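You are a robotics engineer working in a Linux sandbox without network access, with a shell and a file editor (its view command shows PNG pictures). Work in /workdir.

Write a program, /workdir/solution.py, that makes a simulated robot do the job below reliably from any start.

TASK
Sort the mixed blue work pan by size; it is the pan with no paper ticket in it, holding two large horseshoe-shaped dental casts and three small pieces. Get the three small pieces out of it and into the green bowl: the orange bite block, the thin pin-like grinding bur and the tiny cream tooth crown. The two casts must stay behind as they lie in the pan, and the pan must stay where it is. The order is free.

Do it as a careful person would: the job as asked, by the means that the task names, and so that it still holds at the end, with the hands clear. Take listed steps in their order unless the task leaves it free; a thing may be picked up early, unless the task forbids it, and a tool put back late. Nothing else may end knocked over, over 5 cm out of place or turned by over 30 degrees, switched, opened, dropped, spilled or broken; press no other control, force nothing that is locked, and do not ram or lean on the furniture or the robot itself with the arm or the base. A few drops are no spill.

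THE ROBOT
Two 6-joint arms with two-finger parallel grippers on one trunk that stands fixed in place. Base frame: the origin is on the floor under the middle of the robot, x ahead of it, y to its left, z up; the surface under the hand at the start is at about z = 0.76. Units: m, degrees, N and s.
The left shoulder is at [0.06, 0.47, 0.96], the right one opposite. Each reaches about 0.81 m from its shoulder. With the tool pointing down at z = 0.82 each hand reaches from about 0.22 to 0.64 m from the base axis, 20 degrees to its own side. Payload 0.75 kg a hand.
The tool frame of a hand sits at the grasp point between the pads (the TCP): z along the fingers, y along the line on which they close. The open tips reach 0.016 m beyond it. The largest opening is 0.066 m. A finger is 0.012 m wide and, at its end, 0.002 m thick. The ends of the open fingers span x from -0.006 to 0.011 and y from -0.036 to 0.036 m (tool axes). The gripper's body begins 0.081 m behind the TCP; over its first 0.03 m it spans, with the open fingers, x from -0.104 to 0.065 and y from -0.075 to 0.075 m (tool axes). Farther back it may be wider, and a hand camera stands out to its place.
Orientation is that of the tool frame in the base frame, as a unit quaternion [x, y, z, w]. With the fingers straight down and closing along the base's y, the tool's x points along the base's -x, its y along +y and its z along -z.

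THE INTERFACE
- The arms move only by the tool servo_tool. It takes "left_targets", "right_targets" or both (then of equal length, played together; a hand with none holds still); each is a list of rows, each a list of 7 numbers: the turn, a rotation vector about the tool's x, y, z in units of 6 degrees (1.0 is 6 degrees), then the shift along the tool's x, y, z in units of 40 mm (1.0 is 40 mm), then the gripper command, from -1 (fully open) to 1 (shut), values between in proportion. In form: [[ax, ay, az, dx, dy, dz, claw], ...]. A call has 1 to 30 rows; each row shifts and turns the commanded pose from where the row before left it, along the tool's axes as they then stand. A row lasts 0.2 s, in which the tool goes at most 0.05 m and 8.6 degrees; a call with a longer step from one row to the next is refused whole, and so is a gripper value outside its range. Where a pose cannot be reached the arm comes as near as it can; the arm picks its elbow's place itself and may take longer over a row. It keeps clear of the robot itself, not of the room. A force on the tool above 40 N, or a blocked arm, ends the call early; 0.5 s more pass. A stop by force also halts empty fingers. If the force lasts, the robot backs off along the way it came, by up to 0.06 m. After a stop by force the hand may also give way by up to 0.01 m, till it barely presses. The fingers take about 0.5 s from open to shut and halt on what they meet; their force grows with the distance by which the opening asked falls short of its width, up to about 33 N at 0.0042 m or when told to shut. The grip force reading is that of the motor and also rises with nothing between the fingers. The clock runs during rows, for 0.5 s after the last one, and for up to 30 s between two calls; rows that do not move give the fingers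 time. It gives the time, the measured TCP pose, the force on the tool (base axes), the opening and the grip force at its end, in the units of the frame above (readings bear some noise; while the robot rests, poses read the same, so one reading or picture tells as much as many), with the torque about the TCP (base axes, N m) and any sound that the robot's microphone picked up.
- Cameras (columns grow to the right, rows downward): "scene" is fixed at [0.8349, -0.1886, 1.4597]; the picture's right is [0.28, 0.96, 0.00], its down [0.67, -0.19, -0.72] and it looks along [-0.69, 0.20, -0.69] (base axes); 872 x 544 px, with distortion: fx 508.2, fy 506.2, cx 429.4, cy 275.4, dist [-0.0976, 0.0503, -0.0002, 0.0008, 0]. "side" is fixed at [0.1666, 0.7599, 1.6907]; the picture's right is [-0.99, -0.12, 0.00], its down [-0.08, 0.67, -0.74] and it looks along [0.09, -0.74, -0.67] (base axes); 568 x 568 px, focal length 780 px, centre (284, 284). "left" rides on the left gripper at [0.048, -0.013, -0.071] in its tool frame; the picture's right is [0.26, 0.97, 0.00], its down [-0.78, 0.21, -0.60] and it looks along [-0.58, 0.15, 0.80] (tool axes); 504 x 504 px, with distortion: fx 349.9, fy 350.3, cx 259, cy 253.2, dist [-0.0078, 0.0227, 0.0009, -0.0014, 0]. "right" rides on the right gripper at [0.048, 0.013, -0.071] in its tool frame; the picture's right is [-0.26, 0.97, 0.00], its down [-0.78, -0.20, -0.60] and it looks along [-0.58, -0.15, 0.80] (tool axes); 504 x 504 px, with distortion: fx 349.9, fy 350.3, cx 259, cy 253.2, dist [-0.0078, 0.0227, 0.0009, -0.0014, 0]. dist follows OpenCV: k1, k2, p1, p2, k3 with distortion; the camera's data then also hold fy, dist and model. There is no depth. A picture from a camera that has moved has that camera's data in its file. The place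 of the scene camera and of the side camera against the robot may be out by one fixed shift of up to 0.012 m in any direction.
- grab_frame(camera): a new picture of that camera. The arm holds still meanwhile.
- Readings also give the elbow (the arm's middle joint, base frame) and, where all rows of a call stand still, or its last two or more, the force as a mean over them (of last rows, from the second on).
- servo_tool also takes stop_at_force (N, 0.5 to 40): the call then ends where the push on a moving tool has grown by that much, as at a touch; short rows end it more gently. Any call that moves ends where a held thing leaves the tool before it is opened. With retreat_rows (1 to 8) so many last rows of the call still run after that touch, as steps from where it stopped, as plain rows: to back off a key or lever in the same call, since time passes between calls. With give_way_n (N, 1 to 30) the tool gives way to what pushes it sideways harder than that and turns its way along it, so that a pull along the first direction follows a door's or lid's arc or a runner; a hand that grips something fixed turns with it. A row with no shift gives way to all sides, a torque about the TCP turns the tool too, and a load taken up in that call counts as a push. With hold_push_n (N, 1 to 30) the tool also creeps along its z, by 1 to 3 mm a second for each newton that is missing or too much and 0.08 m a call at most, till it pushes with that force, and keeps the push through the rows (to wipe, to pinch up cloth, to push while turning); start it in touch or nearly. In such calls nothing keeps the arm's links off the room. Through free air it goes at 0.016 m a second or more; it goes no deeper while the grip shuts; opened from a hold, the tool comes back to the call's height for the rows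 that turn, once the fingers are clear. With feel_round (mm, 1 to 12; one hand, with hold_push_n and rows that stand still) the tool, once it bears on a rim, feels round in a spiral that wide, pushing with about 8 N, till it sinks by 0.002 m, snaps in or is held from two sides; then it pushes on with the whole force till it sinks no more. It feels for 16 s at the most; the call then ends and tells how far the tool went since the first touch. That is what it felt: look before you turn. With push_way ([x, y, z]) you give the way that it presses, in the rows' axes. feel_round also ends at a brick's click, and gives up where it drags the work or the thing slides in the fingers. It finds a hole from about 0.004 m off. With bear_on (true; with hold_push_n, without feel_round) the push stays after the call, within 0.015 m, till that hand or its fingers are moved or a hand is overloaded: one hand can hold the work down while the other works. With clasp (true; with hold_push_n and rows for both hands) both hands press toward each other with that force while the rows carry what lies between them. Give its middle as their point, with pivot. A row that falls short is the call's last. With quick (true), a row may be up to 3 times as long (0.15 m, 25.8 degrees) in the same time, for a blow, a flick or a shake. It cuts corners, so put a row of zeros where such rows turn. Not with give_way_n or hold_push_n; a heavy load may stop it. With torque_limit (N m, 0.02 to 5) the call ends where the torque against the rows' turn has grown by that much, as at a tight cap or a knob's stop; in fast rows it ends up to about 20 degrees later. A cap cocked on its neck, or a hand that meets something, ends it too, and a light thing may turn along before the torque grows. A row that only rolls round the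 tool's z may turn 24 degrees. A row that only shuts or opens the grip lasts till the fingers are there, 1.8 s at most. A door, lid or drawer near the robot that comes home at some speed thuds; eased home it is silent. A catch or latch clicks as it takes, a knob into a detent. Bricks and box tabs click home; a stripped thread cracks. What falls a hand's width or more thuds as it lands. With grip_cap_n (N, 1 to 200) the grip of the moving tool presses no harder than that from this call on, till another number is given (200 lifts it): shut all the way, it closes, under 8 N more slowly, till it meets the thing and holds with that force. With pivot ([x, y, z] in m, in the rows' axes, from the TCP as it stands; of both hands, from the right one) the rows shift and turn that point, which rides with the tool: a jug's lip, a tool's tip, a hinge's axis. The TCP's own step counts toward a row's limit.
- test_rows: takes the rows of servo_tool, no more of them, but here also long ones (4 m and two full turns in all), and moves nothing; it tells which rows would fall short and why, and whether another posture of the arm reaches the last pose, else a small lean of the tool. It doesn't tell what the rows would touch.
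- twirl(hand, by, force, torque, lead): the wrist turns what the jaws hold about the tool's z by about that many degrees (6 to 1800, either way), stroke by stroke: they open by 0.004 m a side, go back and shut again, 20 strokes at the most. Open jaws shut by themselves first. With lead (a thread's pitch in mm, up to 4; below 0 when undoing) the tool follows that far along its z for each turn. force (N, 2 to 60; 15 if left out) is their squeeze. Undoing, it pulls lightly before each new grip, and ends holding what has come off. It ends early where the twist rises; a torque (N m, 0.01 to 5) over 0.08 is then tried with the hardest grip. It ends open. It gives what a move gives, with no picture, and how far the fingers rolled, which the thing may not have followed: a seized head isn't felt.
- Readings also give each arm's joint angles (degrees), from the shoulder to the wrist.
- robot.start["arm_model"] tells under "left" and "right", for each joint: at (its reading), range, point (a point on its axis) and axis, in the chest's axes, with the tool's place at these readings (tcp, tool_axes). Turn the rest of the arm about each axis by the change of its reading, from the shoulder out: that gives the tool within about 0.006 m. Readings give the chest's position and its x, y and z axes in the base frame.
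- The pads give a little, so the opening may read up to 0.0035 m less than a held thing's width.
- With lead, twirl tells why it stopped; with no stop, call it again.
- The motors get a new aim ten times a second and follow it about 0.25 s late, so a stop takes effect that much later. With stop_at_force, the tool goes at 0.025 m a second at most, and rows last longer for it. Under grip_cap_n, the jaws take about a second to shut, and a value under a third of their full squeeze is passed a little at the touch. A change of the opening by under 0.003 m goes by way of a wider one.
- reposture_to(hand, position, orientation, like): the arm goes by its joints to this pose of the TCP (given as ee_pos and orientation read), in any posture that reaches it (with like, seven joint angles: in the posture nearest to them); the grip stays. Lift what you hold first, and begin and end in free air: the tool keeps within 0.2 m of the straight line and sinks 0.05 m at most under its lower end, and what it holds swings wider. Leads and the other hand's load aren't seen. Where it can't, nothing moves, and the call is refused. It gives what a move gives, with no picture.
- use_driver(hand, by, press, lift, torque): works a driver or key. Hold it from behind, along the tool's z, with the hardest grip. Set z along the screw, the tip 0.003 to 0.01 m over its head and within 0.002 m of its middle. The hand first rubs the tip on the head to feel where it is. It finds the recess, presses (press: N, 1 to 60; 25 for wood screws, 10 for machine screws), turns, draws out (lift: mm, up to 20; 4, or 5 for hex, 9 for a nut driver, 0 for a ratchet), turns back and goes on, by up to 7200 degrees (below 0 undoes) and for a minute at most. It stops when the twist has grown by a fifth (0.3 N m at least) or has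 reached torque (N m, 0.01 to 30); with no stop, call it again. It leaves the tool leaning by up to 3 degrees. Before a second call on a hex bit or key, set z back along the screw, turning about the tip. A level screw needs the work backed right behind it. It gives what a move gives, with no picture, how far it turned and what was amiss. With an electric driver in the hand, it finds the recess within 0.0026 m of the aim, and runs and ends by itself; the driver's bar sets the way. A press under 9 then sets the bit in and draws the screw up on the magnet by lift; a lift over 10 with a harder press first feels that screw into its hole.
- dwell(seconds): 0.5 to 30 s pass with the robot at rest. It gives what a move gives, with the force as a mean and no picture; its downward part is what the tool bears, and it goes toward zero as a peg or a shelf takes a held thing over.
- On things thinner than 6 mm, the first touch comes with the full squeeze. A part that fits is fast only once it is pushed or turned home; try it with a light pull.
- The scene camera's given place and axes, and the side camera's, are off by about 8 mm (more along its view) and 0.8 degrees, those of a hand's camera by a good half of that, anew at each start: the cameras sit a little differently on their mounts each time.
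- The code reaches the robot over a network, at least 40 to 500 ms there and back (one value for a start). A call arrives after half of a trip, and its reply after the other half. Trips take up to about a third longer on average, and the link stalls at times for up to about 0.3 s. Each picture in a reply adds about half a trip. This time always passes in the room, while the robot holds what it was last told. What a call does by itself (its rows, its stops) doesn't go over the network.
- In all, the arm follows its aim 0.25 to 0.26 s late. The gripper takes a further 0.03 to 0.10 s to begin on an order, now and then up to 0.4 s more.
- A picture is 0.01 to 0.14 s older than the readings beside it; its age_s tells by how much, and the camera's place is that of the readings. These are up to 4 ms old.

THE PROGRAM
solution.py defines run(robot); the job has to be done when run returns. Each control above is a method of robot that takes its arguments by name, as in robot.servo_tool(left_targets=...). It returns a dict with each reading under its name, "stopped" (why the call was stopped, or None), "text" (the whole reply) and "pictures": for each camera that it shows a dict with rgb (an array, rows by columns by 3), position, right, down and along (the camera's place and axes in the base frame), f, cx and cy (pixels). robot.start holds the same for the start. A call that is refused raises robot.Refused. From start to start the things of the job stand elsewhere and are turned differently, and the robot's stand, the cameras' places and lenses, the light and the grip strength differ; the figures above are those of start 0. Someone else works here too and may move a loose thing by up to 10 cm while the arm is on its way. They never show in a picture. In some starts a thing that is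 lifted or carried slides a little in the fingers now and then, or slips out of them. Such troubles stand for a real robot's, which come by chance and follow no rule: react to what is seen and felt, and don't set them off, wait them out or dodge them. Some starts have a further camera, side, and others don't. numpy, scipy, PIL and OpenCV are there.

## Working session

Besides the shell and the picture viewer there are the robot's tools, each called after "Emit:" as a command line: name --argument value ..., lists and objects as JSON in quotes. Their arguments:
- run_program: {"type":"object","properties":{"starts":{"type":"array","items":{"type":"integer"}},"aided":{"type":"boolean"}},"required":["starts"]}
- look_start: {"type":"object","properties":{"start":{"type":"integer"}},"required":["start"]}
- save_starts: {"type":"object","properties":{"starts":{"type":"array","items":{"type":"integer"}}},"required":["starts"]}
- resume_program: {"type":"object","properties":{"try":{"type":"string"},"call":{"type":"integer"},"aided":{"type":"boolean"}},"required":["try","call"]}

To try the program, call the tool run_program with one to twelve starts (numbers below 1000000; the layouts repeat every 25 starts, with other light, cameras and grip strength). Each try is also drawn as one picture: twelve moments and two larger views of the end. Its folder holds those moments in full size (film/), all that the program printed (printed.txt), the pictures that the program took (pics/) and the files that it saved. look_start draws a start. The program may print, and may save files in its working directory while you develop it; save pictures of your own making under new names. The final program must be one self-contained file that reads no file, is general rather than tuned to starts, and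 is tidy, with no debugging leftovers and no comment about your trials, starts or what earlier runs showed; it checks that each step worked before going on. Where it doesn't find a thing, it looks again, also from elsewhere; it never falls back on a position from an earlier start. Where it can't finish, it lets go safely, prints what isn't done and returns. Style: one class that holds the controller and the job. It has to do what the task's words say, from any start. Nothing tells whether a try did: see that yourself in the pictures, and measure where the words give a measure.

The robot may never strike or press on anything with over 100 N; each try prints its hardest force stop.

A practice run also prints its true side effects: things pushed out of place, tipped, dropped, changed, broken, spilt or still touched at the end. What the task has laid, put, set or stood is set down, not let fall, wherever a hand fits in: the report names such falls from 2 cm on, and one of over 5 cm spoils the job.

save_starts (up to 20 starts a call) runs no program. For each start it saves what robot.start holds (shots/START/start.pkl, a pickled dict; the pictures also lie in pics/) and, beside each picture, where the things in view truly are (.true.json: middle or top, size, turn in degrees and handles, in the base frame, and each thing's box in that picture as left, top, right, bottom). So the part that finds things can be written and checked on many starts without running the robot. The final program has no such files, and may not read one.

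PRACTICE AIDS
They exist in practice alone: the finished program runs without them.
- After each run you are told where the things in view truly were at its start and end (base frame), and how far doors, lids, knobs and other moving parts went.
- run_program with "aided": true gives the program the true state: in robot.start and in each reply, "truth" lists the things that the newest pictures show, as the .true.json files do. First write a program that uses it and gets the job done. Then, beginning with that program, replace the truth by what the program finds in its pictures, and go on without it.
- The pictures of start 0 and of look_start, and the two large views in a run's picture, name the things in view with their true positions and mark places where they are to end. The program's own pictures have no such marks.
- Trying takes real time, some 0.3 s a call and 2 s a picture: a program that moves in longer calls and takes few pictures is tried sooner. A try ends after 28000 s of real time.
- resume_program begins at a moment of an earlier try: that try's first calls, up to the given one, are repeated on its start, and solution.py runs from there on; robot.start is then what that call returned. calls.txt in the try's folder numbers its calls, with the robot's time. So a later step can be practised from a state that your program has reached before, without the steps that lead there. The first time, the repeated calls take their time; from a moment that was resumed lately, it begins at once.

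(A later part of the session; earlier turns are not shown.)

```bash
cd /workdir; cat src/p0_head.py src/p1_kin.py src/p2_est.py
```

```text
"""Moves the bite block, the bur and the crown out of the blue work pan into the green bowl."""
from itertools import product
from types import SimpleNamespace

import cv2
import numpy as np
from scipy.spatial.transform import Rotation

HANDS = ("left", "right")
FIXED_CAMERAS = ("scene", "side")
TABLE = 0.76

# The pan in its own frame: origin on the table under its middle, y along it, the low end at -y.
PAN_RIM, PAN_OUT, PAN_IN = 0.0815, 0.0775, 0.0746
PAN_LIP, PAN_SLOPE, PAN_FLOOR_END, PAN_END = -0.1695, -0.0935, 0.160, 0.1645
PAN_FLOOR, PAN_LIP_HEIGHT, PAN_HEIGHT = 0.003, 0.032, 0.075
CAST_HEIGHT = 0.031

# The bowl: its inner radius at some heights over the table, and its rim.
BOWL_HEIGHTS, BOWL_RADII = (0.004, 0.018, 0.045, 0.085), (0.028, 0.039, 0.051, 0.060)
BOWL_FLOOR, BOWL_HEIGHT, BOWL_RIM = 0.004, 0.085, 0.0635

# The gripper in the tool frame: the point between its tips, and the outline of a shut finger.
TIP = np.array([0.004, 0.0, 0.0152])
FINGER = np.array([(0.0188, 0.0238, -0.035), (0.0088, 0.0018, 0.0152), (0.0088, 0.0, 0.0152),
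                   (-0.001, 0.0, 0.0152), (-0.0208, 0.0053, -0.04)])
FULL_OPENING = 0.066

# Each piece: its size as it lies, the opening and the force to take it with, the height of the tips
# over the floor, and how many degrees the fingers may well be turned and rolled against it.
PIECES = {
    "bur": SimpleNamespace(size=(0.027, 0.0024, 0.003), opening=0.014, force=200, tips=0.0,
                           skew=18, roll=3),
    "crown": SimpleNamespace(size=(0.010, 0.010, 0.010), opening=0.025, force=12, tips=0.0025,
                             skew=None, roll=7),
    "bite block": SimpleNamespace(size=(0.050, 0.026, 0.012), opening=0.046, force=15, tips=0.0035,
                                  skew=5, roll=7),
}
RELEASE_GAP = 0.010
TRIES = 5

# Heights of the tips over the table. The hands stay low, as a lamp hangs over the bench.
PARK_HEIGHT, ENTRY_HEIGHT, CARRY_HEIGHT = 0.16, 0.14, 0.105
HOVER = 0.04

# Near full stretch the joints' friction reads as a large force, so the wrist stays this far in.
EASY_STRETCH, MOST_STRETCH = 0.90, 0.955

# Per joint: half of the band within which friction holds it still, and the band's middle.
DEAD_BAND = np.radians([0.17, 1.16, 0.4, 0.1, 0.22, 0.13])
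SAG = np.radians([0.0, -0.77, 0.12, 0.05, -0.2, 0.0])

# The estimated state: pan, bowl, the error of each camera's mount and of each arm's joint readings.
STATE = {"pan": np.arange(0, 3), "bowl": np.arange(3, 5), "scene": np.arange(5, 11),
         "side": np.arange(11, 17), "left": np.arange(17, 23), "right": np.arange(23, 29),
         "left arm": np.arange(29, 35), "right arm": np.arange(35, 41)}
PAN_SPREAD, BOWL_SPREAD = np.array([0.012, 0.012, 0.05]), np.array([0.012, 0.012])
JOINT_SPREAD, TIP_SPREAD = np.radians([2.0, 1.0, 1.5, 4.0, 2.5, 2.0]), 0.008
SPREAD = np.r_[PAN_SPREAD, BOWL_SPREAD, ([0.01] * 3 + [0.01] * 3) * 2,
               ([0.006] * 3 + [0.0035] * 3) * 2, JOINT_SPREAD, JOINT_SPREAD]

DOWN = np.diag([-1.0, 1.0, -1.0, 1.0])
CELL = 0.0005    # size of a pixel in the pictures that are laid flat

inv = np.linalg.inv
norm = np.linalg.norm


def frame(turn=(0, 0, 0), shift=(0, 0, 0)):
    """The 4 x 4 transform with this rotation vector and shift."""
    result = np.eye(4)
    result[:3, :3] = cv2.Rodrigues(np.array(turn, float))[0]
    result[:3, 3] = shift
    return result


def placed(pose, position):
    """The pose with its orientation kept, at another position."""
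    result = pose.copy()
    result[:3, 3] = position
    return result


def raised(pose, height):
    return frame(shift=(0, 0, height)) @ pose


def turn_of(pose):
    return Rotation.from_matrix(pose[:3, :3]).as_rotvec()


def apply(pose, points):
    return np.asarray(points, float) @ pose[:3, :3].T + pose[:3, 3]


def unit(vectors):
    return vectors / (norm(vectors, axis=-1, keepdims=True) + 1e-12)


def disc(radius):
    return cv2.getStructuringElement(cv2.MORPH_ELLIPSE, (2 * radius + 1,) * 2)


def sample(image, pixels, outside=np.nan):
    """The image at a two-dimensional array of pixel positions."""
    return cv2.remap(image, pixels.astype(np.float32), None, cv2.INTER_LINEAR,
                     borderMode=cv2.BORDER_CONSTANT, borderValue=(outside,) * 3)


def filled(colour_map):
    """The regions of a colour map, with their holes filled."""
    mask = (colour_map > 0.35).astype(np.uint8)
    contours = cv2.findContours(mask, cv2.RETR_EXTERNAL, cv2.CHAIN_APPROX_SIMPLE)[0]
    return cv2.drawContours(mask, contours, -1, 1, cv2.FILLED)


def project(picture, camera, points):
    """Pixels of the points, for a camera whose pose is given in the points' frame."""
    local = (points - camera[:3, 3]) @ camera[:3, :3]
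    depth = np.maximum(local[..., 2], 1e-3)
    x, y = local[..., 0] / depth, local[..., 1] / depth
    k1, k2, p1, p2, k3 = picture.get("dist", np.zeros(5))
    r = np.minimum(x * x + y * y, 2.0)
    u = x * k + 2 * p1 * x * y + p2 * (r + 2 * x * x)
    v = y * k + 2 * p2 * x * y + p1 * (r + 2 * y * y)
    return np.stack([picture["f"] * u + picture["cx"],
                     picture.get("fy", picture["f"]) * v + picture["cy"]], -1)


def step_table(image, pixels, normals, reach, width):
    """How much the image falls along each normal, at every offset from -reach to reach."""
    offsets = np.arange(-reach - width, reach + width + 1)
    profile = sample(image, pixels[:, None] + offsets[None, :, None] * normals[:, None])
    n = 2 * reach + 1
    table = sum(profile[:, i:i + n] - profile[:, width + 1 + i:width + 1 + i + n]
                for i in range(width)) / width
    return np.nan_to_num(table if table.ndim == 2 else norm(table, axis=2))


def strongest_step(image, pixels, normals, reach, width):
    """Offset and size of the strongest step along each normal, near ones preferred."""
    table = step_table(image, pixels, normals, reach, width)
    best = (table * (1 - 0.3 * np.linspace(-1, 1, 2 * reach + 1) ** 2)).argmax(1)
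    best = np.clip(best, 1, 2 * reach - 1)
    before, at, after = (table[np.arange(len(best)), best + i] for i in (-1, 0, 1))
    fraction = 0.5 * (before - after) / np.minimum(before - 2 * at + after, -1e-6)
    return best - reach + np.clip(fraction, -1, 1), at


def line_points(lines, spacing, least=2):
    """Evenly spaced points on the lines, and the direction of the line at each."""
    points, directions = [], []
    for a, b in np.array(lines, float):
        n = max(least, int(norm(b - a) / spacing))
        points.append(a + np.outer((np.arange(n) + 0.5) / n, b - a))
        directions.append(np.tile(unit(b - a), (n, 1)))
    return np.vstack(points), np.vstack(directions)


def pan_wall_height(y):
    return np.interp(y, [PAN_LIP, PAN_SLOPE], [PAN_LIP_HEIGHT, PAN_HEIGHT])


def pan_hit(origin, rays, half_width):
    """How many of its own lengths each ray goes before it meets the pan, in the pan's frame."""
    nearest = np.full(len(rays), np.inf)
    walls = ((0, half_width), (0, -half_width), (1, PAN_END), (1, PAN_LIP + 0.002), (2, PAN_FLOOR))
    for axis, level in walls:
        length = (level - origin[axis]) / np.where(rays[:, axis] == 0, 1e-9, rays[:, axis])
        x, y, z = (origin + length[:, None] * rays).T
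        hit = ((length > 0) & (abs(x) < half_width + 1e-6) & (y > PAN_LIP) & (y < PAN_END + 1e-6)
               & (z > 0) & (z < pan_wall_height(y)))
        nearest = np.where(hit, np.minimum(nearest, length), nearest)
    return nearest


class PanSorter:
    """Finds the pan and the bowl, keeps the arms calibrated on them and moves the pieces."""

    def __init__(self, robot):
        self.robot = robot
        self.reading = robot.start
        self.random = np.random.default_rng(0)
        self.state = np.zeros(len(SPREAD))
        self.covariance = np.diag(SPREAD ** 2)
        self.arms = {hand: self.make_arm(hand) for hand in HANDS}
        self.working_hand = None
        self.spots = {}
        self.cast_votes = 0
        self.casts = None
        self.block_in_bowl = None
        self.delivered = []

    # ---- Kinematics ----

    def make_arm(self, hand):
        model = self.robot.start["arm_model"][hand]
        used = [0, 1, 3, 4, 5, 6]
        chest = np.eye(4)
        chest[:3, :3] = np.transpose(self.robot.start["chest axes"])
        chest[:3, 3] = self.robot.start["chest position"]
        tool = frame(Rotation.from_matrix(np.transpose(model["tool_axes"])).as_rotvec(), model["tcp"])
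        points = apply(chest, np.array(model["point"])[used])
        shoulder, elbow, wrist = points[[1, 2, 4]]
        return SimpleNamespace(
            used=used, home=np.radians(model["at"])[used], points=points, tool=chest @ tool,
            axes=unit(np.array(model["axis"])[used] @ chest[:3, :3].T),
            shoulder=shoulder, length=norm(elbow - shoulder) + norm(wrist - elbow),
            wrist=apply(inv(chest @ tool), wrist) - TIP,
            mount=inv(self.read_pose(hand)) @ self.given_pose(self.robot.start["pictures"][hand]),
            band=DEAD_BAND.copy(), slack=-SAG, opening=FULL_OPENING,
            empty=None, holds=None, load=None, seen_at=None)

    def read_pose(self, hand):
        turn = Rotation.from_quat(self.reading[hand + "_orientation"]).as_rotvec()
        return frame(turn, self.reading[hand + "_ee_pos"])

    def read_joints(self, hand):
        return np.radians(self.reading[hand + "_joint angles"])[self.arms[hand].used]

    def forward(self, hand, joints):
        """The tool's pose at these joint angles, and its Jacobian (shift, then turn)."""
        arm = self.arms[hand]
        pose, points, axes = np.eye(4), [], []
        for point, axis, angle in zip(arm.points, arm.axes, joints - arm.home):
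            points.append(apply(pose, point))
            axes.append(pose[:3, :3] @ axis)
            turn = frame(axis * angle)
            pose = pose @ placed(turn, point - turn[:3, :3] @ point)
        pose = pose @ arm.tool
        return pose, np.hstack([np.cross(axes, pose[:3, 3] - points), axes]).T

    def inverse(self, hand, target, joints):
        """The joint angles near the given ones that put the tool at the target."""
        for _ in range(30):
            pose, jacobian = self.forward(hand, joints)
            error = np.r_[target[:3, 3] - pose[:3, 3], turn_of(target @ inv(pose))]
            if norm(error) < 1e-6:
                break
            step = np.linalg.solve(jacobian.T @ jacobian + 1e-7 * np.eye(6), jacobian.T @ error)
            joints = joints + step * min(1, 0.3 / abs(step).max())
        return joints

    def true_pose(self, hand, joints, read_pose, state):
        """Where the tool is, given its readings and the estimated errors of the joints."""
        true = self.forward(hand, joints + state[STATE[hand + " arm"]])[0]
        return true @ inv(self.forward(hand, joints)[0]) @ read_pose

    def tips(self, hand):
        """The pose of the point between the fingertips."""
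        tool = self.true_pose(hand, self.read_joints(hand), self.read_pose(hand), self.state)
        return tool @ frame(shift=TIP)

    def stretch(self, hand, tips):
        """How far the arm is stretched at a pose of the tips (or at several); 1 is straight."""
        arm = self.arms[hand]
        wrist = tips[..., :3, :3] @ arm.wrist + tips[..., :3, 3]
        return norm(wrist - arm.shoulder, axis=-1) / arm.length

    def leaned(self, hand, tips, stretch):
        """The pose, leaned towards the shoulder as little as keeps the arm within that stretch."""
        axis = unit(np.cross([0, 0, 1], self.arms[hand].shoulder - tips[:3, 3]))
        for angle in np.radians(np.arange(0, 35, 0.25)):
            pose = placed(frame(axis * angle) @ tips, tips[:3, 3])
            if self.stretch(hand, pose) <= stretch:
                break
        return pose

    # ---- Where the pan, the bowl, the cameras and the hands truly are ----

    @staticmethod
    def given_pose(picture):
        axes = np.transpose([picture["right"], picture["down"], picture["along"]])
        return frame(Rotation.from_matrix(axes).as_rotvec(), picture["position"])

    @staticmethod
    def frame_of(thing, state):
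        place = state[STATE[thing]]
        return frame((0, 0, place[2] if thing == "pan" else 0), (place[0], place[1], TABLE))

    def make_view(self, camera, picture):
        """A picture with its colour maps and, for a hand's camera, the arm's readings."""
        rgb = cv2.GaussianBlur(picture["rgb"].astype(np.float32), (0, 0), 0.7)
        red, green, blue = cv2.split(rgb)
        blueness = np.maximum(0.96 * blue - (red + green) / 2 - 8, 0) * (blue > green)
        greenness = np.maximum(green - np.maximum(red, blue) - 2, 0)
        view = SimpleNamespace(
            camera=camera, picture=picture, rgb=rgb, value=rgb.max(2),
            blueness=np.minimum(blueness, 90) if camera in HANDS else blueness, greenness=greenness,
            blue=np.minimum(blueness / (45 + 0.08 * blue), 1),
            green=np.minimum(greenness / (green + 30) / 0.14, 1))
        if camera in HANDS:
            view.joints, view.tool = self.read_joints(camera), self.read_pose(camera)
            view.opening = self.reading[camera + "_grip_width"]
        return view

    def grab(self, camera):
        return self.make_view(camera, self.robot.grab_frame(camera=camera)["pictures"][camera])

    def camera_pose(self, view, thing=None, state=None):
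        """The view's camera in the frame of "pan", "bowl" or "tool", else in the base frame."""
        state = self.state if state is None else state
        error = state[STATE[view.camera]]
        pose = self.arms[view.camera].mount if view.camera in HANDS else self.given_pose(view.picture)
        pose = placed(frame(error[:3]) @ pose, pose[:3, 3] + error[3:])
        if view.camera in HANDS and thing != "tool":
            pose = self.true_pose(view.camera, view.joints, view.tool, state) @ pose
        return inv(self.frame_of(thing, state)) @ pose if thing in STATE else pose

    def unhidden(self, view, margin=4):
        """A map of the picture: 1 where no finger is in the way."""
        mask = np.ones(view.value.shape, np.float32)
        if view.camera in HANDS:
            camera = self.camera_pose(view, "tool")
            outline = np.vstack([(0.021, 0.06, -0.036), (0.021, 0.02, -0.036), FINGER[1:],
                                 (-0.03, 0.008, -0.066), (-0.03, 0.06, -0.066), (0.0, 0.07, -0.05)])
            for side in (-1, 1):
                local = apply(inv(camera), (outline + (0, view.opening / 2, 0)) * (1, side, 1))
                pixels = local[:, :2] / np.maximum(local[:, 2:], 0.004) * view.picture["f"]
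                pixels += view.picture["cx"], view.picture["cy"]
                cv2.fillPoly(mask, [pixels.round().astype(np.int32)], 0)
        return cv2.erode(mask, disc(margin))

    def edge_set(self, view, thing, state, points, along, outward, free, image, least, fine=None):
        """Those of the edge points that lie in the picture, with their pixels and normals.
        Across such an edge the image has a step of the least size; the fine image places it."""
        camera = self.camera_pose(view, thing, state)
        pixels = project(view.picture, camera, points)
        tangents = unit(project(view.picture, camera, points + 1e-3 * along) - pixels)
        normals = tangents[:, ::-1] * (-1, 1)
        away = project(view.picture, camera, points + 1e-3 * outward) - pixels
        normals *= np.sign((away * normals).sum(1, keepdims=True))
        keep = (points - camera[:3, 3]) @ camera[:3, 2] > 0.025
        if len(points):
            keep &= sample(free, pixels[None], 0)[0] > 0.99
        return SimpleNamespace(thing=thing, points=points[keep], pixels=pixels[keep],
                               normals=normals[keep], image=image, least=least, fine=fine,
                               outline=fine is not None)

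    def pan_edges(self, view, state, free):
        """The pan's outline against its surroundings, and the creases round its floor."""
        eye = self.camera_pose(view, "pan", state)[:3, 3]
        free = free * (cv2.dilate(cv2.erode(view.green, disc(2)), disc(7)) < 0.5)
        spacing = 0.006 if view.camera in HANDS else 0.011
        top, low, floor = PAN_HEIGHT, PAN_LIP_HEIGHT, PAN_FLOOR
        outline = [((-PAN_RIM, PAN_END, top), (PAN_RIM, PAN_END, top)),
                   ((-PAN_RIM, PAN_LIP, low), (PAN_RIM, PAN_LIP, low))]
        creases = [((-PAN_IN, PAN_FLOOR_END, floor), (PAN_IN, PAN_FLOOR_END, floor))]
        for s in (-1, 1):
            outline += [((s * PAN_RIM, PAN_SLOPE, top), (s * PAN_RIM, PAN_END, top)),
                        ((s * PAN_OUT, PAN_SLOPE, top), (s * PAN_OUT, -PAN_END, low))]
            creases += [((s * PAN_IN, -PAN_FLOOR_END, floor), (s * PAN_IN, PAN_FLOOR_END, floor))]
            if view.camera not in HANDS:
                outline += [((s * PAN_OUT, -PAN_END, 0), (s * PAN_OUT, PAN_END, 0)),
                            ((-PAN_OUT, s * PAN_END, 0), (PAN_OUT, s * PAN_END, 0))]

        points, along = line_points(outline, spacing, 24)
        across = unit(np.cross(points - eye, along))
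        ahead, behind = (np.isfinite(pan_hit(eye, points - eye + s * 0.005 * across, PAN_OUT + 0.0015))
                         for s in (1, -1))
        seen = ahead != behind
        outward = np.where(ahead[:, None], -across, across)
        edges = [self.edge_set(view, "pan", state, points[seen], along[seen], outward[seen], free,
                               view.blue, 0.3, view.blueness)]
        points, along = line_points(creases, spacing)
        seen = pan_hit(eye, points * (0.95, 0.97, 1) - eye, PAN_RIM - 0.003) > 0.999
        return edges + [self.edge_set(view, "pan", state, points[seen], along[seen],
                                      np.cross(points - eye, along)[seen], free, view.rgb, 10)]

    def bowl_edges(self, view, state, free):
        """The part of the bowl's rim that stands out against its surroundings."""
        eye = self.camera_pose(view, "bowl", state)[:3, 3]
        angles = np.linspace(0, 2 * np.pi, 60, endpoint=False)
        radial = np.c_[np.cos(angles), np.sin(angles), 0 * angles]
        points = BOWL_RIM * radial + (0, 0, BOWL_HEIGHT)
        seen = ((eye - points) * (radial - (0, 0, 0.15))).sum(1) < 0
        return [self.edge_set(view, "bowl", state, points[seen], np.cross([0, 0, 1], radial[seen]),
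                              radial[seen], free, view.green, 0.4, view.greenness)]

    def finger_edges(self, view, state):
        """The outline of the dark fingers near their tips."""
        a, b, c, d, e = FINGER + (0, view.opening / 2, 0)
        lines = [(b + 0.04 * (a - b), b + 0.6 * (a - b)), (c + 0.1 * (d - c), c + 0.9 * (d - c)),
                 (d + 0.05 * (e - d), d + 0.55 * (e - d))]
        points, along = line_points(lines, 0.0022)
        both = [np.vstack([x, x * (1, -1, 1)]) for x in (points, along, points - (a + c + e) / 3)]
        return [self.edge_set(view, "tool", state, *both, np.ones_like(view.value),
                              -np.log(view.value + 25), 0.3, -view.value)]

    def linearise(self, view, edges, state, index):
        """How far each edge point lies outside its pixel, and how that changes with the state."""
        def offsets(x):
            return np.concatenate([
                ((project(view.picture, self.camera_pose(view, e.thing, x), e.points) - e.pixels)
                 * e.normals).sum(1) for e in edges])

        at = offsets(state)
        jacobian = np.zeros((len(at), len(state)))
        for i in index:
            jacobian[:, i] = (offsets(state + 1e-6 * np.eye(len(state))[i]) - at) / 1e-6
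        return at, jacobian

    def rough_fit(self, view, edges, index):
        """The likely state that best lays the outlines on the picture, by a random search."""
        edges = [e for e in edges if e.outline and len(e.points)]
        state = self.state.copy()
        if not edges:
            return state
        root = np.linalg.cholesky(self.covariance[np.ix_(index, index)])
        effect = self.linearise(view, edges, state, index)[1][:, index] @ root
        spread = np.percentile(norm(effect, axis=1), 80)
        if spread < 2.5:
            return state
        reach = int(min(4 * spread, 90))
        mean, shape = np.zeros(len(index)), np.eye(len(index))
        for share in (0.6, 0.5, 0.4, 0.3, 0.2, 0.15):
            width = int(np.clip(share * spread, 3, 16))
            table = np.vstack([step_table(e.image, e.pixels, e.normals, reach, width)
                               for e in edges]).clip(0, 1)
            tries = self.random.multivariate_normal(mean, shape, 2500)
            columns = np.clip((tries @ effect.T).round().astype(int) + reach, 0, 2 * reach)
            score = table[np.arange(len(table)), columns].sum(1) - 0.5 * (tries ** 2).sum(1)
            best = tries[np.argsort(-score)[:100]]
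            mean, shape = best.mean(0), 1.3 * np.cov(best.T)
        state[index] += root @ mean
        return state

    @staticmethod
    def match(edges, reach):
        """Move the edge points' pixels onto the edges in the picture; drop those that find none."""
        offset, size = strongest_step(edges.image, edges.pixels, edges.normals, reach, 3)
        if edges.outline:
            rough = edges.pixels + offset[:, None] * edges.normals
            offset += strongest_step(edges.fine, rough, edges.normals, 3, 2)[0]
        found = size > edges.least
        edges.pixels = (edges.pixels + offset[:, None] * edges.normals)[found]
        edges.points, edges.normals = edges.points[found], edges.normals[found]

    def fit(self, view, things):
        """A Kalman update on the outlines of these things: state, covariance and, for each thing,
        how many of its outline's points fit and how many were in view."""
        free = self.unhidden(view)
        makers = {"pan": lambda x: self.pan_edges(view, x, free),
                  "bowl": lambda x: self.bowl_edges(view, x, free),
                  "tool": lambda x: self.finger_edges(view, x)}
        parts = [view.camera, *things] + ([] if "tool" in things else [view.camera + " arm"])
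        index = np.concatenate([STATE[part] for part in parts if part in STATE])
        state = self.rough_fit(view, [e for t in things for e in makers[t](self.state)], index)
        prior = information = inv(self.covariance)
        for reach in (12, 7, 4, 4):
            edges = [e for t in things for e in makers[t](state)
                     if len(e.points) and (reach < 7 or e.outline)]
            expected = [len(e.points) for e in edges]
            support = {thing: (0, 0) for thing in things}
            if not edges:
                return self.state, self.covariance, support
            for e in edges:
                self.match(e, reach)
            offsets, jacobian = self.linearise(view, edges, state, index)
            noise, origin = max(0.8, reach / 4), state
            for _ in range(5):
                left = offsets + jacobian @ (state - origin)
                weighted = jacobian.T / (4 * (noise ** 2 + left ** 2))
                information = prior + weighted @ jacobian
                state = state - np.linalg.solve(information, weighted @ left + prior @ (state - self.state))
        fits = np.split(abs(left) < (4 if view.camera in HANDS else 1.5), np.cumsum([len(e.points) for e in edges]))
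        for e, fit, count in zip(edges, fits, expected):
            if e.outline:
                support[e.thing] = (fit.sum(), count)
        return state, inv(information), support

    def loosen(self, part, spread):
        """Allow for a change of this much in a part of the state."""
        self.covariance[STATE[part], STATE[part]] += np.square(spread)

    def reset(self, part, value, spread):
        self.state, self.covariance = self.state.copy(), self.covariance.copy()
        self.state[STATE[part]] = value
        self.covariance[STATE[part]] = self.covariance[:, STATE[part]] = 0
        self.loosen(part, spread)

    def guess(self, thing, views):
        """Where the silhouette of the bowl, or of a blue pan that holds something orange, best
        covers its colour in the views; None if no view shows that colour on the bench."""
        if thing == "bowl":
            corners = [(r * np.cos(a), r * np.sin(a), z) for a in np.radians(np.arange(0, 360, 20))
                       for r, z in ((0.03, 0), (BOWL_RADII[2], BOWL_HEIGHTS[2]), (BOWL_RIM, BOWL_HEIGHT))]
        else:
            corners = [(x, y, z) for x in (-PAN_RIM, PAN_RIM) for y in (PAN_LIP, PAN_SLOPE, PAN_END)
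                       for z in (0, pan_wall_height(y))]
        maps, seeds = [], []
        for view in views:
            camera, picture = self.camera_pose(view), view.picture
            mask = filled(view.green if thing == "bowl" else view.blue)
            worth = (mask - 0.4 + (5 * mask * self.orange(view) if thing == "pan" else 0))
            maps.append((picture, camera, (worth * self.unhidden(view))[::2, ::2].astype(np.float32)))
            _, _, stats, middles = cv2.connectedComponentsWithStats(mask)
            for i in 1 + np.argsort(-stats[1:, cv2.CC_STAT_AREA])[:3]:
                pixel = (middles[i] - (picture["cx"], picture["cy"])) / picture["f"]
                ray = camera[:3, :3] @ np.r_[pixel, 1]
                point = camera[:3, 3] + ray * (TABLE + 0.04 - camera[2, 3]) / min(ray[2], -1e-3)
                if stats[i, cv2.CC_STAT_AREA] > 500 and norm(point[:2]) < 0.75:
                    seeds.append(point[:2])

        def score(place):
            points = apply(frame((0, 0, place[2]), (place[0], place[1], TABLE)), corners)
            total = 0
            for picture, camera, worth in maps:
                hull = cv2.convexHull((project(picture, camera, points) / 2).round().astype(np.int32))
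                inside = cv2.fillConvexPoly(np.zeros_like(worth), hull, 1)
                scale = norm(points.mean(0) - camera[:3, 3]) / picture["f"]
                total += np.vdot(inside, worth) * min(scale, 0.0015) ** 2
            return total

        def climb(place):
            best = score(place)
            for size in (8, 4, 2, 1):
                steps = size * np.diag([0.003, 0.003, 0.02])[:len(STATE[thing])]
                for _ in range(6):
                    value, near = max(((score(place + s), place + s) for s in (*steps, *-steps)),
                                      key=lambda pair: pair[0])
                    if value <= best:
                        break
                    best, place = value, near
            return best, place[:len(STATE[thing])]

        yaws = [0] if thing == "bowl" else np.radians(np.arange(0, 360, 20))
        starts = sorted((np.r_[seed, yaw] for seed in seeds for yaw in yaws), key=score)[-8:]
        return max(map(climb, starts), key=lambda pair: pair[0])[1] if starts else None

    def locate(self, thing, views):
        """Search the whole bench for the pan or the bowl; True if its outline fits somewhere."""
        guess = self.guess(thing, views)
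        if guess is None:
            return False
        before, results = (self.state, self.covariance), []
        for start in [guess] if thing == "bowl" else [guess, guess + (0, 0, np.pi)]:
            self.state, self.covariance = before
            self.reset(thing, start, BOWL_SPREAD if thing == "bowl" else PAN_SPREAD)
            total = 0
            for view in views:
                state, covariance, support = self.fit(view, [thing])
                fitting, expected = support[thing]
                if fitting >= max(10, 0.3 * expected):
                    self.state, self.covariance, total = state, covariance, total + fitting
            results.append((total, self.state, self.covariance))
        total, self.state, self.covariance = max(results, key=lambda r: r[0])
        if total < (12 if thing == "bowl" else 35):
            self.state, self.covariance = before
            return False
        return True

    @staticmethod
    def orange(view):
        red, green, blue = cv2.split(view.rgb)
        return np.clip((red - blue) / (red + 20) / 0.25 - 0.4, 0, 1) * (red > green)

    def survey_bench(self, things, views=()):
        """Find these things afresh with the fixed cameras and the given views."""
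        cameras = [c for c in FIXED_CAMERAS if c in self.robot.start["pictures"]]
        views = [self.grab(camera) for camera in cameras] + list(views)
        return all([self.locate(thing, views) for thing in things])

    def look(self, hand):
        """Take a picture with the hand's camera and correct the estimates by it. Whatever is
        no longer where it was is searched for."""
        view, arm = self.grab(hand), self.arms[hand]
        if arm.seen_at is None:
            shift = np.zeros((3, len(self.state)))
            shift[:, STATE[hand + " arm"]] = self.forward(hand, view.joints)[1][:3] / TIP_SPREAD
            self.covariance = inv(inv(self.covariance) + shift.T @ shift)
        else:
            self.loosen(hand + " arm", 0.003 + 0.02 * np.minimum(abs(view.joints - arm.seen_at), 0.3))
        arm.seen_at = view.joints

        if view.opening > 0.013 and not arm.holds:
            state, covariance, support = self.fit(view, ["tool"])
            if support["tool"][0] >= 25:
                self.state, self.covariance = state, covariance
        for attempt in range(2):
            state, covariance, support = self.fit(view, ["pan", "bowl"])
            view.support = support
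            lost = [thing for thing, (fitting, expected) in support.items()
                    if expected >= 15 and fitting < 0.3 * expected]
            if not lost:
                self.state, self.covariance = state, covariance
                break
            if attempt == 0:
                self.survey_bench(lost, [view])
        return view
```

```bash
cd /workdir; cat src/p3_det.py src/p4_move.py
```

```text
    # ---- The pieces ----

    def plan_view(self, view, thing, height):
        """The picture laid flat on a level in the pan or the bowl, with a map of what it shows."""
        half = np.array([PAN_IN, PAN_FLOOR_END] if thing == "pan" else [BOWL_RADII[2]] * 2)
        x, y = np.meshgrid(*(np.arange(-h, h, CELL) for h in half))
        points = np.dstack([x, y, 0 * x + height])
        camera = self.camera_pose(view, thing)
        pixels = project(view.picture, camera, points)
        shown = sample(self.unhidden(view), pixels, 0) > 0.99
        rays = points - camera[:3, 3]
        shown &= rays @ camera[:3, 2] > 0.6 * norm(rays, axis=2)
        if thing == "pan":
            hit = pan_hit(camera[:3, 3], rays.reshape(-1, 3), PAN_RIM - 0.003).reshape(x.shape)
            bowl = cv2.dilate(cv2.erode(view.green, disc(9)), disc(14))
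            shown &= (hit > 0.999) & (sample(bowl, pixels, 0) < 0.5)
        else:
            shown &= np.hypot(x, y) < half[0]
        rgb = cv2.remap(view.rgb, pixels.astype(np.float32), None, cv2.INTER_LINEAR,
                        borderMode=cv2.BORDER_REPLICATE)
        return SimpleNamespace(rgb=rgb, shown=shown, corner=-half, eye=camera[:3, 3])

    @staticmethod
    def blobs(plan, mask):
        """The connected patches of a mask: middle, area, sides and angle of the box round each."""
        count, labels, stats, middles = cv2.connectedComponentsWithStats((mask & plan.shown).astype(np.uint8))
        rim = cv2.dilate((~plan.shown).astype(np.uint8), disc(1)) > 0
        for i in range(1, count):
            area = stats[i, cv2.CC_STAT_AREA] * CELL ** 2
            if area < 3e-6:
                continue
            inside = labels == i
            _, (a, b), angle = cv2.minAreaRect(cv2.findNonZero(inside.astype(np.uint8)))
            yield SimpleNamespace(place=plan.corner + middles[i] * CELL, area=area, inside=inside,
                                  long=(max(a, b) + 1) * CELL, short=(min(a, b) + 1) * CELL,
                                  angle=np.radians(angle + (90 if b > a else 0)),
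                                  whole=not (inside & rim).any())

    def find_block(self, view, thing="pan"):
        """The orange patch that shows at the heights of both the block's foot and its top."""
        floor = PAN_FLOOR if thing == "pan" else BOWL_FLOOR
        foot, top = (self.plan_view(view, thing, floor + z) for z in (0.001, 0.011))
        warmth = np.minimum(*((p.rgb[..., 0] - p.rgb[..., 2]) / (p.rgb[..., 0] + 20)
                              * (p.rgb[..., 0] > p.rgb[..., 1]) for p in (foot, top)))
        top.shown &= foot.shown
        peak = cv2.erode(cv2.blur(warmth * top.shown, (5, 5)), disc(6)).max()
        found = [b for b in self.blobs(top, warmth > 0.45 * peak) if 3e-4 < b.area < 20e-4]
        return max(found, key=lambda b: warmth[b.inside].sum()) if found and peak > 0.16 else None

    @staticmethod
    def not_floor(plan):
        """Where something lies on the blue floor: neither blue nor the white of its glare."""
        red, green, blue = cv2.split(plan.rgb)
        around = cv2.morphologyEx(blue, cv2.MORPH_CLOSE, disc(20))
        grey = (red + 5) / (blue + 5)
        floor = cv2.morphologyEx(grey, cv2.MORPH_OPEN, disc(20))
        mask = ((red > 0.72 * blue) & (blue < 0.88 * around)) | (red > blue + 6) | (grey > floor + 0.3)
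        return cv2.morphologyEx(mask.astype(np.uint8), cv2.MORPH_CLOSE, disc(3)) > 0

    def find_crown(self, view):
        """Compact pale patches of the crown's size."""
        plan = self.plan_view(view, "pan", PAN_FLOOR + 0.005)
        mask = cv2.morphologyEx(self.not_floor(plan).astype(np.uint8), cv2.MORPH_OPEN, disc(3)) > 0
        found = []
        for b in self.blobs(plan, mask):
            if 45e-6 < b.area < 240e-6 and b.short > 0.006 and b.long < min(0.022, 2 * b.short):
                inside = b.inside.astype(np.uint8)
                ring = cv2.dilate(inside, disc(16)) > cv2.dilate(inside, disc(6))
                b.merit = (plan.shown & ~mask)[ring].mean()
                found.append(b)
        return [b for b in found if b.merit > 0.6]

    def find_bur(self, view):
        """Small green heads, each with the direction in which a thin shank leaves it."""
        plan = self.plan_view(view, "pan", PAN_FLOOR + 0.0018)
        red, green, blue = cv2.split(plan.rgb)
        mask = (green - red > 0.62 * (blue - red)) & (green > red + 12) & (blue < 235)
        found = []
        for head in self.blobs(plan, mask):
            if head.area > 70e-6 or head.long > 0.016:
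                continue
            angles = np.radians(np.arange(0, 360, 2))
            along = np.c_[np.cos(angles), np.sin(angles)]
            across = along[:, None, ::-1] * (-1, 1)
            line = head.place + along[:, None] * np.linspace(0.007, 0.021, 15)[:, None]
            image = np.where(plan.shown[..., None], plan.rgb, np.nan).astype(np.float32)
            strips = [sample(image, (line + side * across - plan.corner) / CELL)
                      for side in (-0.0035, -0.0006, 0, 0.0006, 0.0035)]
            contrast = np.mean([np.minimum(norm(s - strips[0], axis=2), norm(s - strips[4], axis=2))
                                for s in strips[1:4]], 0)
            score = np.sqrt(np.nan_to_num(contrast)).mean(1) ** 2
            best = score.argmax()
            head.angle, head.merit = angles[best], score[best]
            head.place = head.place + 0.012 * along[best]
            found.append(head)
        return [head for head in found if head.merit > 20]

    def map_casts(self, view):
        """Add the large pale things in this view to the map of what the fingers must avoid."""
        plan = self.plan_view(view, "pan", CAST_HEIGHT / 2)
        red, _, blue = cv2.split(plan.rgb)
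        cast = np.zeros_like(plan.shown)
        for b in self.blobs(plan, self.not_floor(plan)):
            if b.area > 3e-4 and np.median((red - blue)[b.inside] / (red[b.inside] + 20)) < 0.2:
                cast |= b.inside
        self.cast_votes = self.cast_votes + 2.0 * cast - plan.shown
        self.casts = CELL * cv2.distanceTransform((self.cast_votes <= 0).astype(np.uint8), cv2.DIST_L2, 3)

    def sight(self, view, name):
        """Note where the view shows the piece in the pan; False if it does not show it."""
        if name == "bite block":
            block = self.find_block(view)
            found = [block] if block and block.area > 5e-4 else []
        else:
            found = sorted(self.find_bur(view) if name == "bur" else self.find_crown(view),
                           key=lambda b: -b.merit)
        known = self.spots.get(name)
        near = [b for b in found if known and norm(b.place - known.place) < 0.012]
        if near and name == "bite block" and not near[0].whole:
            return True
        if found:
            self.spots[name] = (near or found)[0]
        return bool(found)

    # ---- Moving ----

    def send(self, hand, rows, **options):
        """Play the rows; returns why they were stopped, if they were."""
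        claw = float(np.clip(1 - 2 * self.arms[hand].opening / FULL_OPENING, -1, 1))
        rows = [[float(value) for value in row] + [claw] for row in rows]
        for first in range(0, len(rows), 30):
            self.reading = self.robot.servo_tool(**{hand + "_targets": rows[first:first + 30]}, **options)
            if self.reading["stopped"]:
                return self.reading["stopped"]
        return None

    def rows_through(self, hand, commands):
        """The rows that take the commanded pose through these sets of joint angles."""
        poses, rows = [self.forward(hand, joints)[0] for joints in commands], []
        for before, after in zip(poses, poses[1:]):
            change = inv(before) @ after
            turn, shift = turn_of(change), change[:3, 3]
            parts = 1 + int(max(norm(shift) / 0.045, np.degrees(norm(turn)) / 8))
            for i in range(parts):
                along = frame(turn * i / parts)[:3, :3].T @ shift
                rows.append(np.r_[np.degrees(turn) / 6, along / 0.04] / parts)
        return rows + [np.zeros(6)]

    def move(self, hand, *targets, step=0.02):
        """Lead the tips in straight lines through these poses; returns why it stopped, if it did.

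        Friction holds each joint still within a band round its command, so the command of a joint
        that turns back first jumps across that band, which is learnt from how the moves end."""
        arm, error = self.arms[hand], self.state[STATE[hand + " arm"]]
        joints = self.read_joints(hand)
        here = self.tips(hand)
        to_tool = inv(here) @ self.forward(hand, joints + error)[0]
        slack, way = arm.slack, np.zeros(6)
        commands, run = [joints + SAG + slack], np.zeros(6)
        for target in targets:
            turn, shift = turn_of(inv(here) @ target), target[:3, 3] - here[:3, 3]
            parts = 1 + int(max(norm(shift) / step, np.degrees(norm(turn)) / (300 * step)))
            for share in np.arange(1, parts + 1) / parts:
                pose = placed(here @ frame(turn * share), here[:3, 3] + share * shift)
                pose = self.leaned(hand, pose, MOST_STRETCH + 0.01)
                wanted = self.inverse(hand, pose @ to_tool, joints + error) - error
                moving = abs(wanted - joints) > np.radians(0.04)
                turning = moving & (np.sign(wanted - joints) != way)
                way = np.where(moving, np.sign(wanted - joints), way)
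                run = np.where(turning, 0, run) + abs(wanted - joints)
                slack = np.where(moving, way * arm.band, slack)
                if turning.any() and share * parts < 1.5:
                    commands.append(joints + SAG + slack)
                joints = wanted
                commands.append(joints + SAG + slack)
            here = pose

        stopped = self.send(hand, self.rows_through(hand, commands))
        if stopped:
            arm.slack = -SAG
            return stopped
        short = joints - self.read_joints(hand)
        lesson = short * (run > np.radians(0.15))
        arm.band = np.clip(arm.band + 0.15 * way * lesson, 0.7 * DEAD_BAND, DEAD_BAND + np.radians(0.3))
        arm.slack = slack + short - np.where(abs(lesson) > np.radians(0.8), 0.7, 0.35) * lesson
        return None

    def go(self, hand, *targets, step=0.02, within=0.004):
        """Move through the poses and correct until the tips are at the last one; True if they are."""
        for attempt in range(5):
            stopped = self.move(hand, *targets, step=step)
            if not self.still_holds(hand):
                return False
            tips = self.tips(hand)[:3, 3]
            if stopped:
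                ends = [tips] + [target[:3, 3] for target in targets]
                detours = [norm(tips - a) + norm(b - tips) - norm(b - a) for a, b in zip(ends[1:], ends[2:])]
                if detours and min(detours) < 0.01:
                    targets = targets[1 + int(np.argmin(detours)):]
                step = min(step, 0.01)
            elif norm(tips - targets[-1][:3, 3]) < within:
                return True
            else:
                targets = targets[-1:]
        return norm(tips - targets[-1][:3, 3]) < 2 * within

    def creep(self, hand, sideways, down, slack):
        """A small, exact step in which the shoulder takes the tips down and the wrist takes them
        sideways. The commands first go to the given places within the joints' friction bands."""
        arm, joints = self.arms[hand], self.read_joints(hand)
        tool, jacobian = self.forward(hand, joints + self.state[STATE[hand + " arm"]])
        effect = jacobian[:3] + np.cross(jacobian[3:].T, tool[:3, :3] @ TIP).T
        change = np.zeros(6)
        change[1] = -down / effect[2, 1]
        change[3:5] = np.linalg.solve(effect[:2, 3:5], sideways - effect[:2, 1] * change[1])
        commands = [joints + SAG + arm.slack, joints + change + SAG + slack]
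        stopped = self.send(hand, self.rows_through(hand, commands))
        arm.slack = -SAG if stopped else slack + joints + change - self.read_joints(hand)
        return stopped

    def lower(self, hand, target, beyond=0.0):
        """Creep down to the target, or that much beyond it; True if the tips met something first."""
        arm = self.arms[hand]
        slack = np.r_[0, 0.85 * arm.band[1], 0, arm.slack[3:]]
        held_back, free_force = 0.0, None
        for count in range(30):
            tips = self.tips(hand)[:3, 3]
            sideways, height = target[:2, 3] - tips[:2], tips[2] - target[2, 3]
            step = min(max(0.6 * (height - 0.002), 0.0015), height + beyond)
            if count < 3 and norm(sideways) > 0.0015 + 0.2 * max(height, 0):
                step = 0.0
            elif step < 0.0007:
                return False
            if self.creep(hand, 0.7 * sideways * (held_back < 0.0015), step, slack):
                return True
            slack = arm.slack.copy()
            sunk, force = tips[2] - self.tips(hand)[2, 3], self.reading[hand + "_ft_force"][2]
            held_back = max(0.0, held_back + step - sunk)
            if sunk > 0.0007 or free_force is None:
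                held_back, free_force = min(held_back, 0.001), max(force, 3.0)
            elif held_back > 0.007 or (held_back > 0.002 and force > free_force + 3):
                slack[1] = 0.7 * arm.band[1]
                self.creep(hand, np.zeros(2), 0.0, slack)
                return True
        return False

    def grip(self, hand, opening, force=200):
        """Set the fingers and wait for them; returns the opening and the force that they read."""
        self.arms[hand].opening = opening
        self.send(hand, [np.zeros(6)] * (5 if opening == 0 else 3), grip_cap_n=force)
        return self.reading[hand + "_grip_width"], self.reading[hand + "_grip_force"]

    # ---- Choosing poses ----

    @staticmethod
    def gripper_points(hand, opening):
        """Points on the lower faces of the gripper, counted from the point between its tips."""
        points = [(x * (0.005 + 0.025 * up) + 0.004 * (1 - up), side * (opening / 2 + 0.002 + out * 0.04 * up),
                   TIP[2] - 0.096 * up)
                  for up in np.linspace(0, 1, 9) for x in (-1, 0, 1) for side in (-1, 1) for out in (0, 1)]
        camera = 0.013 if hand == "right" else -0.013
        points += product((0.042, 0.052, 0.062), camera + np.array([-0.014, 0, 0.014]), (-0.062, -0.081))
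        points += product(np.linspace(-0.03, 0.03, 5), np.linspace(-0.075, 0.075, 11), [-0.081])
        points += product(np.linspace(-0.104, -0.04, 6), np.linspace(-0.04, 0.04, 5), [-0.085])
        return np.array(points) - TIP

    def clearance(self, points):
        """The distance of each point from the pan's walls, the bowl's wall and the casts."""
        def distance(beside, above):
            return np.hypot(beside.clip(0), above.clip(0)) + np.maximum(beside, above).clip(None, 0)

        x, y, z = np.moveaxis(apply(inv(self.frame_of("pan", self.state)), points), -1, 0)
        wall = np.maximum(abs(x) - (PAN_IN + PAN_RIM) / 2, abs(y) - PAN_END + 0.001)
        nearest = distance(abs(wall) - (PAN_RIM - PAN_IN) / 2, z - pan_wall_height(y))
        if self.casts is not None:
            rows, columns = self.casts.shape
            beside = self.casts[((y + PAN_FLOOR_END) / CELL).astype(int).clip(0, rows - 1),
                                ((x + PAN_IN) / CELL).astype(int).clip(0, columns - 1)]
            nearest = np.minimum(nearest, distance(np.where(wall < 0, beside, 1), z - CAST_HEIGHT))
        x, y, z = np.moveaxis(apply(inv(self.frame_of("bowl", self.state)), points), -1, 0)
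        radius = np.hypot(x, y)
        beside = np.maximum(np.interp(z, BOWL_HEIGHTS, BOWL_RADII) - radius, radius - BOWL_RIM)
        return np.minimum(nearest, distance(beside, z - BOWL_HEIGHT))

    def best_pose(self, hand, positions, yaws, yaw_costs, opening, roll):
        """Of the positions, yaws and some leans, the pose that best keeps the gripper clear, the
        arm bent and the tool upright. Returns it with its cost and its clearance."""
        pitches, rolls = np.arange(-30, 31, 5), np.arange(-12, 13, 3)
        chosen = np.array(list(product(range(len(positions)), range(len(yaws)), pitches, rolls)))
        place, turn, pitch, lean = chosen.T
        angles = np.c_[np.asarray(yaws)[turn], np.radians(pitch), np.radians(lean)]
        poses = np.tile(np.eye(4), (len(chosen), 1, 1))
        poses[:, :3, :3] = Rotation.from_euler("ZYX", angles).as_matrix() @ DOWN[:3, :3]
        poses[:, :3, 3] = np.asarray(positions)[place]

        outwards = poses[:, :2, 3] - self.arms[hand].shoulder[:2]
        twist = abs((angles[:, 0] - np.arctan2(outwards[:, 1], outwards[:, 0]) + np.pi) % (2 * np.pi) - np.pi)
        stretch = self.stretch(hand, poses)
        cost = (np.asarray(yaw_costs)[turn] + (pitch / 16) ** 2 + (lean / roll) ** 2 + (twist / 1.8) ** 2
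                + ((stretch - EASY_STRETCH).clip(0) / 0.03) ** 2
                + 100 * (stretch > MOST_STRETCH) + 100 * (twist > np.radians(150)))
        cost += (norm(poses[:, :3, 3] - positions[0], axis=1) / 0.01) ** 2
        few = np.argsort(cost)[:1500]
        points = self.gripper_points(hand, opening) @ poses[few, :3, :3].transpose(0, 2, 1)
        room = self.clearance(points + poses[few, None, :3, 3]).min(1)
        cost = cost[few] + ((0.013 - room).clip(0) / 0.004) ** 2
        best = cost.argmin()
        return SimpleNamespace(hand=hand, pose=poses[few[best]], cost=cost[best], room=room[best])

    def grasp_pose(self, name, hand, like):
        """The pose, turned like the given one, in which the open fingers straddle the piece."""
        piece = PIECES[name]
        middle = apply(self.frame_of("pan", self.state), (*self.spots[name].place, PAN_FLOOR + piece.size[2] / 2))
        lowest = (self.gripper_points(hand, piece.opening) @ like[2, :3]).min()
        return placed(like, middle + like[:3, 2] * (piece.tips - lowest - piece.size[2] / 2) / like[2, 2])

    def plan_grasp(self, name, hand):
        piece = PIECES[name]
        if piece.skew is None:
            yaws, costs = np.radians(np.arange(0, 360, 15)), np.zeros(24)
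        else:
            skews = np.tile(np.linspace(-2, 2, 7), 2)
            yaws = (self.state[2] + self.spots[name].angle + np.radians(piece.skew * skews)
                    + np.repeat([0, np.pi], 7))
            costs = skews ** 2
        position = self.grasp_pose(name, hand, DOWN)[:3, 3]
        return self.best_pose(hand, [position], yaws, costs, piece.opening, piece.roll)

    def release_pose(self, name, hand):
        """The pose in which the held piece is just over the bowl's floor, or over what lies there."""
        bowl, load = self.frame_of("bowl", self.state), self.arms[hand].load
        opening = PIECES[name].size[1] + RELEASE_GAP
        support = BOWL_FLOOR + max([PIECES[other].size[2] for other in self.delivered], default=0)
        shifts = [(0, 0)] + [(r * np.cos(a), r * np.sin(a)) for r in (0.005, 0.01)
                             for a in np.radians(np.arange(0, 360, 60))]
        tips = self.tips(hand)
        middle = -(tips[:3, :3] @ load.mean(0))[:2]
        positions = apply(bowl, [(*(middle + shift), support + 0.004) for shift in shifts])
        turns = np.array([0, -0.4, 0.4, -0.8, 0.8])
        pose = self.best_pose(hand, positions, self.yaw_of(tips) + turns, 2 * turns ** 2, opening, 7).pose
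        x, y, z = apply(inv(bowl) @ pose, np.vstack([self.gripper_points(hand, opening)[:12], load])).T
        under = np.maximum(np.interp(np.hypot(x, y), BOWL_RADII, BOWL_HEIGHTS), support)
        return raised(pose, (under - z).max() + 0.001)

    @staticmethod
    def yaw_of(pose):
        return np.arctan2(-pose[1, 0], -pose[0, 0])

    def turning_to(self, hand, target):
        """Poses that lead to the target, turning the way that does not wind up the wrist."""
        here, twists = self.tips(hand), []
        for pose in (here, target):
            x, y = pose[:2, 3] - self.arms[hand].shoulder[:2]
            twists.append((self.yaw_of(pose) - np.arctan2(y, x) + np.pi) % (2 * np.pi) - np.pi)
        if abs(twists[1] - twists[0]) < 2:
            return [target]
        halfway = frame((0, 0, self.yaw_of(here) + (twists[1] - twists[0]) / 2)) @ DOWN
        return [self.aloft(hand, (here[:3, 3] + target[:3, 3]) / 2, halfway), target]

    def aloft(self, hand, position, like):
        """A pose in free air, turned like the given one but leaned as far as the reach asks."""
        return self.leaned(hand, placed(like, position), (EASY_STRETCH + MOST_STRETCH) / 2)

    def over_bowl(self, height):
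        return apply(self.frame_of("bowl", self.state), (0, 0, height))

    def gate(self, near):
        """The point over the pan's middle part through which to go to or from a place in it."""
        pan = self.frame_of("pan", self.state)
        x, y, _ = apply(inv(pan), near)
        return apply(pan, (np.clip(x, -0.015, 0.015), np.clip(y, -0.04, 0.04), CARRY_HEIGHT))

    def facing_pan(self, hand):
        """Upright, with the hand's camera looking across the pan and away from the shoulder."""
        pan = self.frame_of("pan", self.state)
        behind = apply(inv(pan), self.arms[hand].shoulder)[0] < 0
        return pan @ frame((0, 0, 0 if behind else np.pi)) @ DOWN
```

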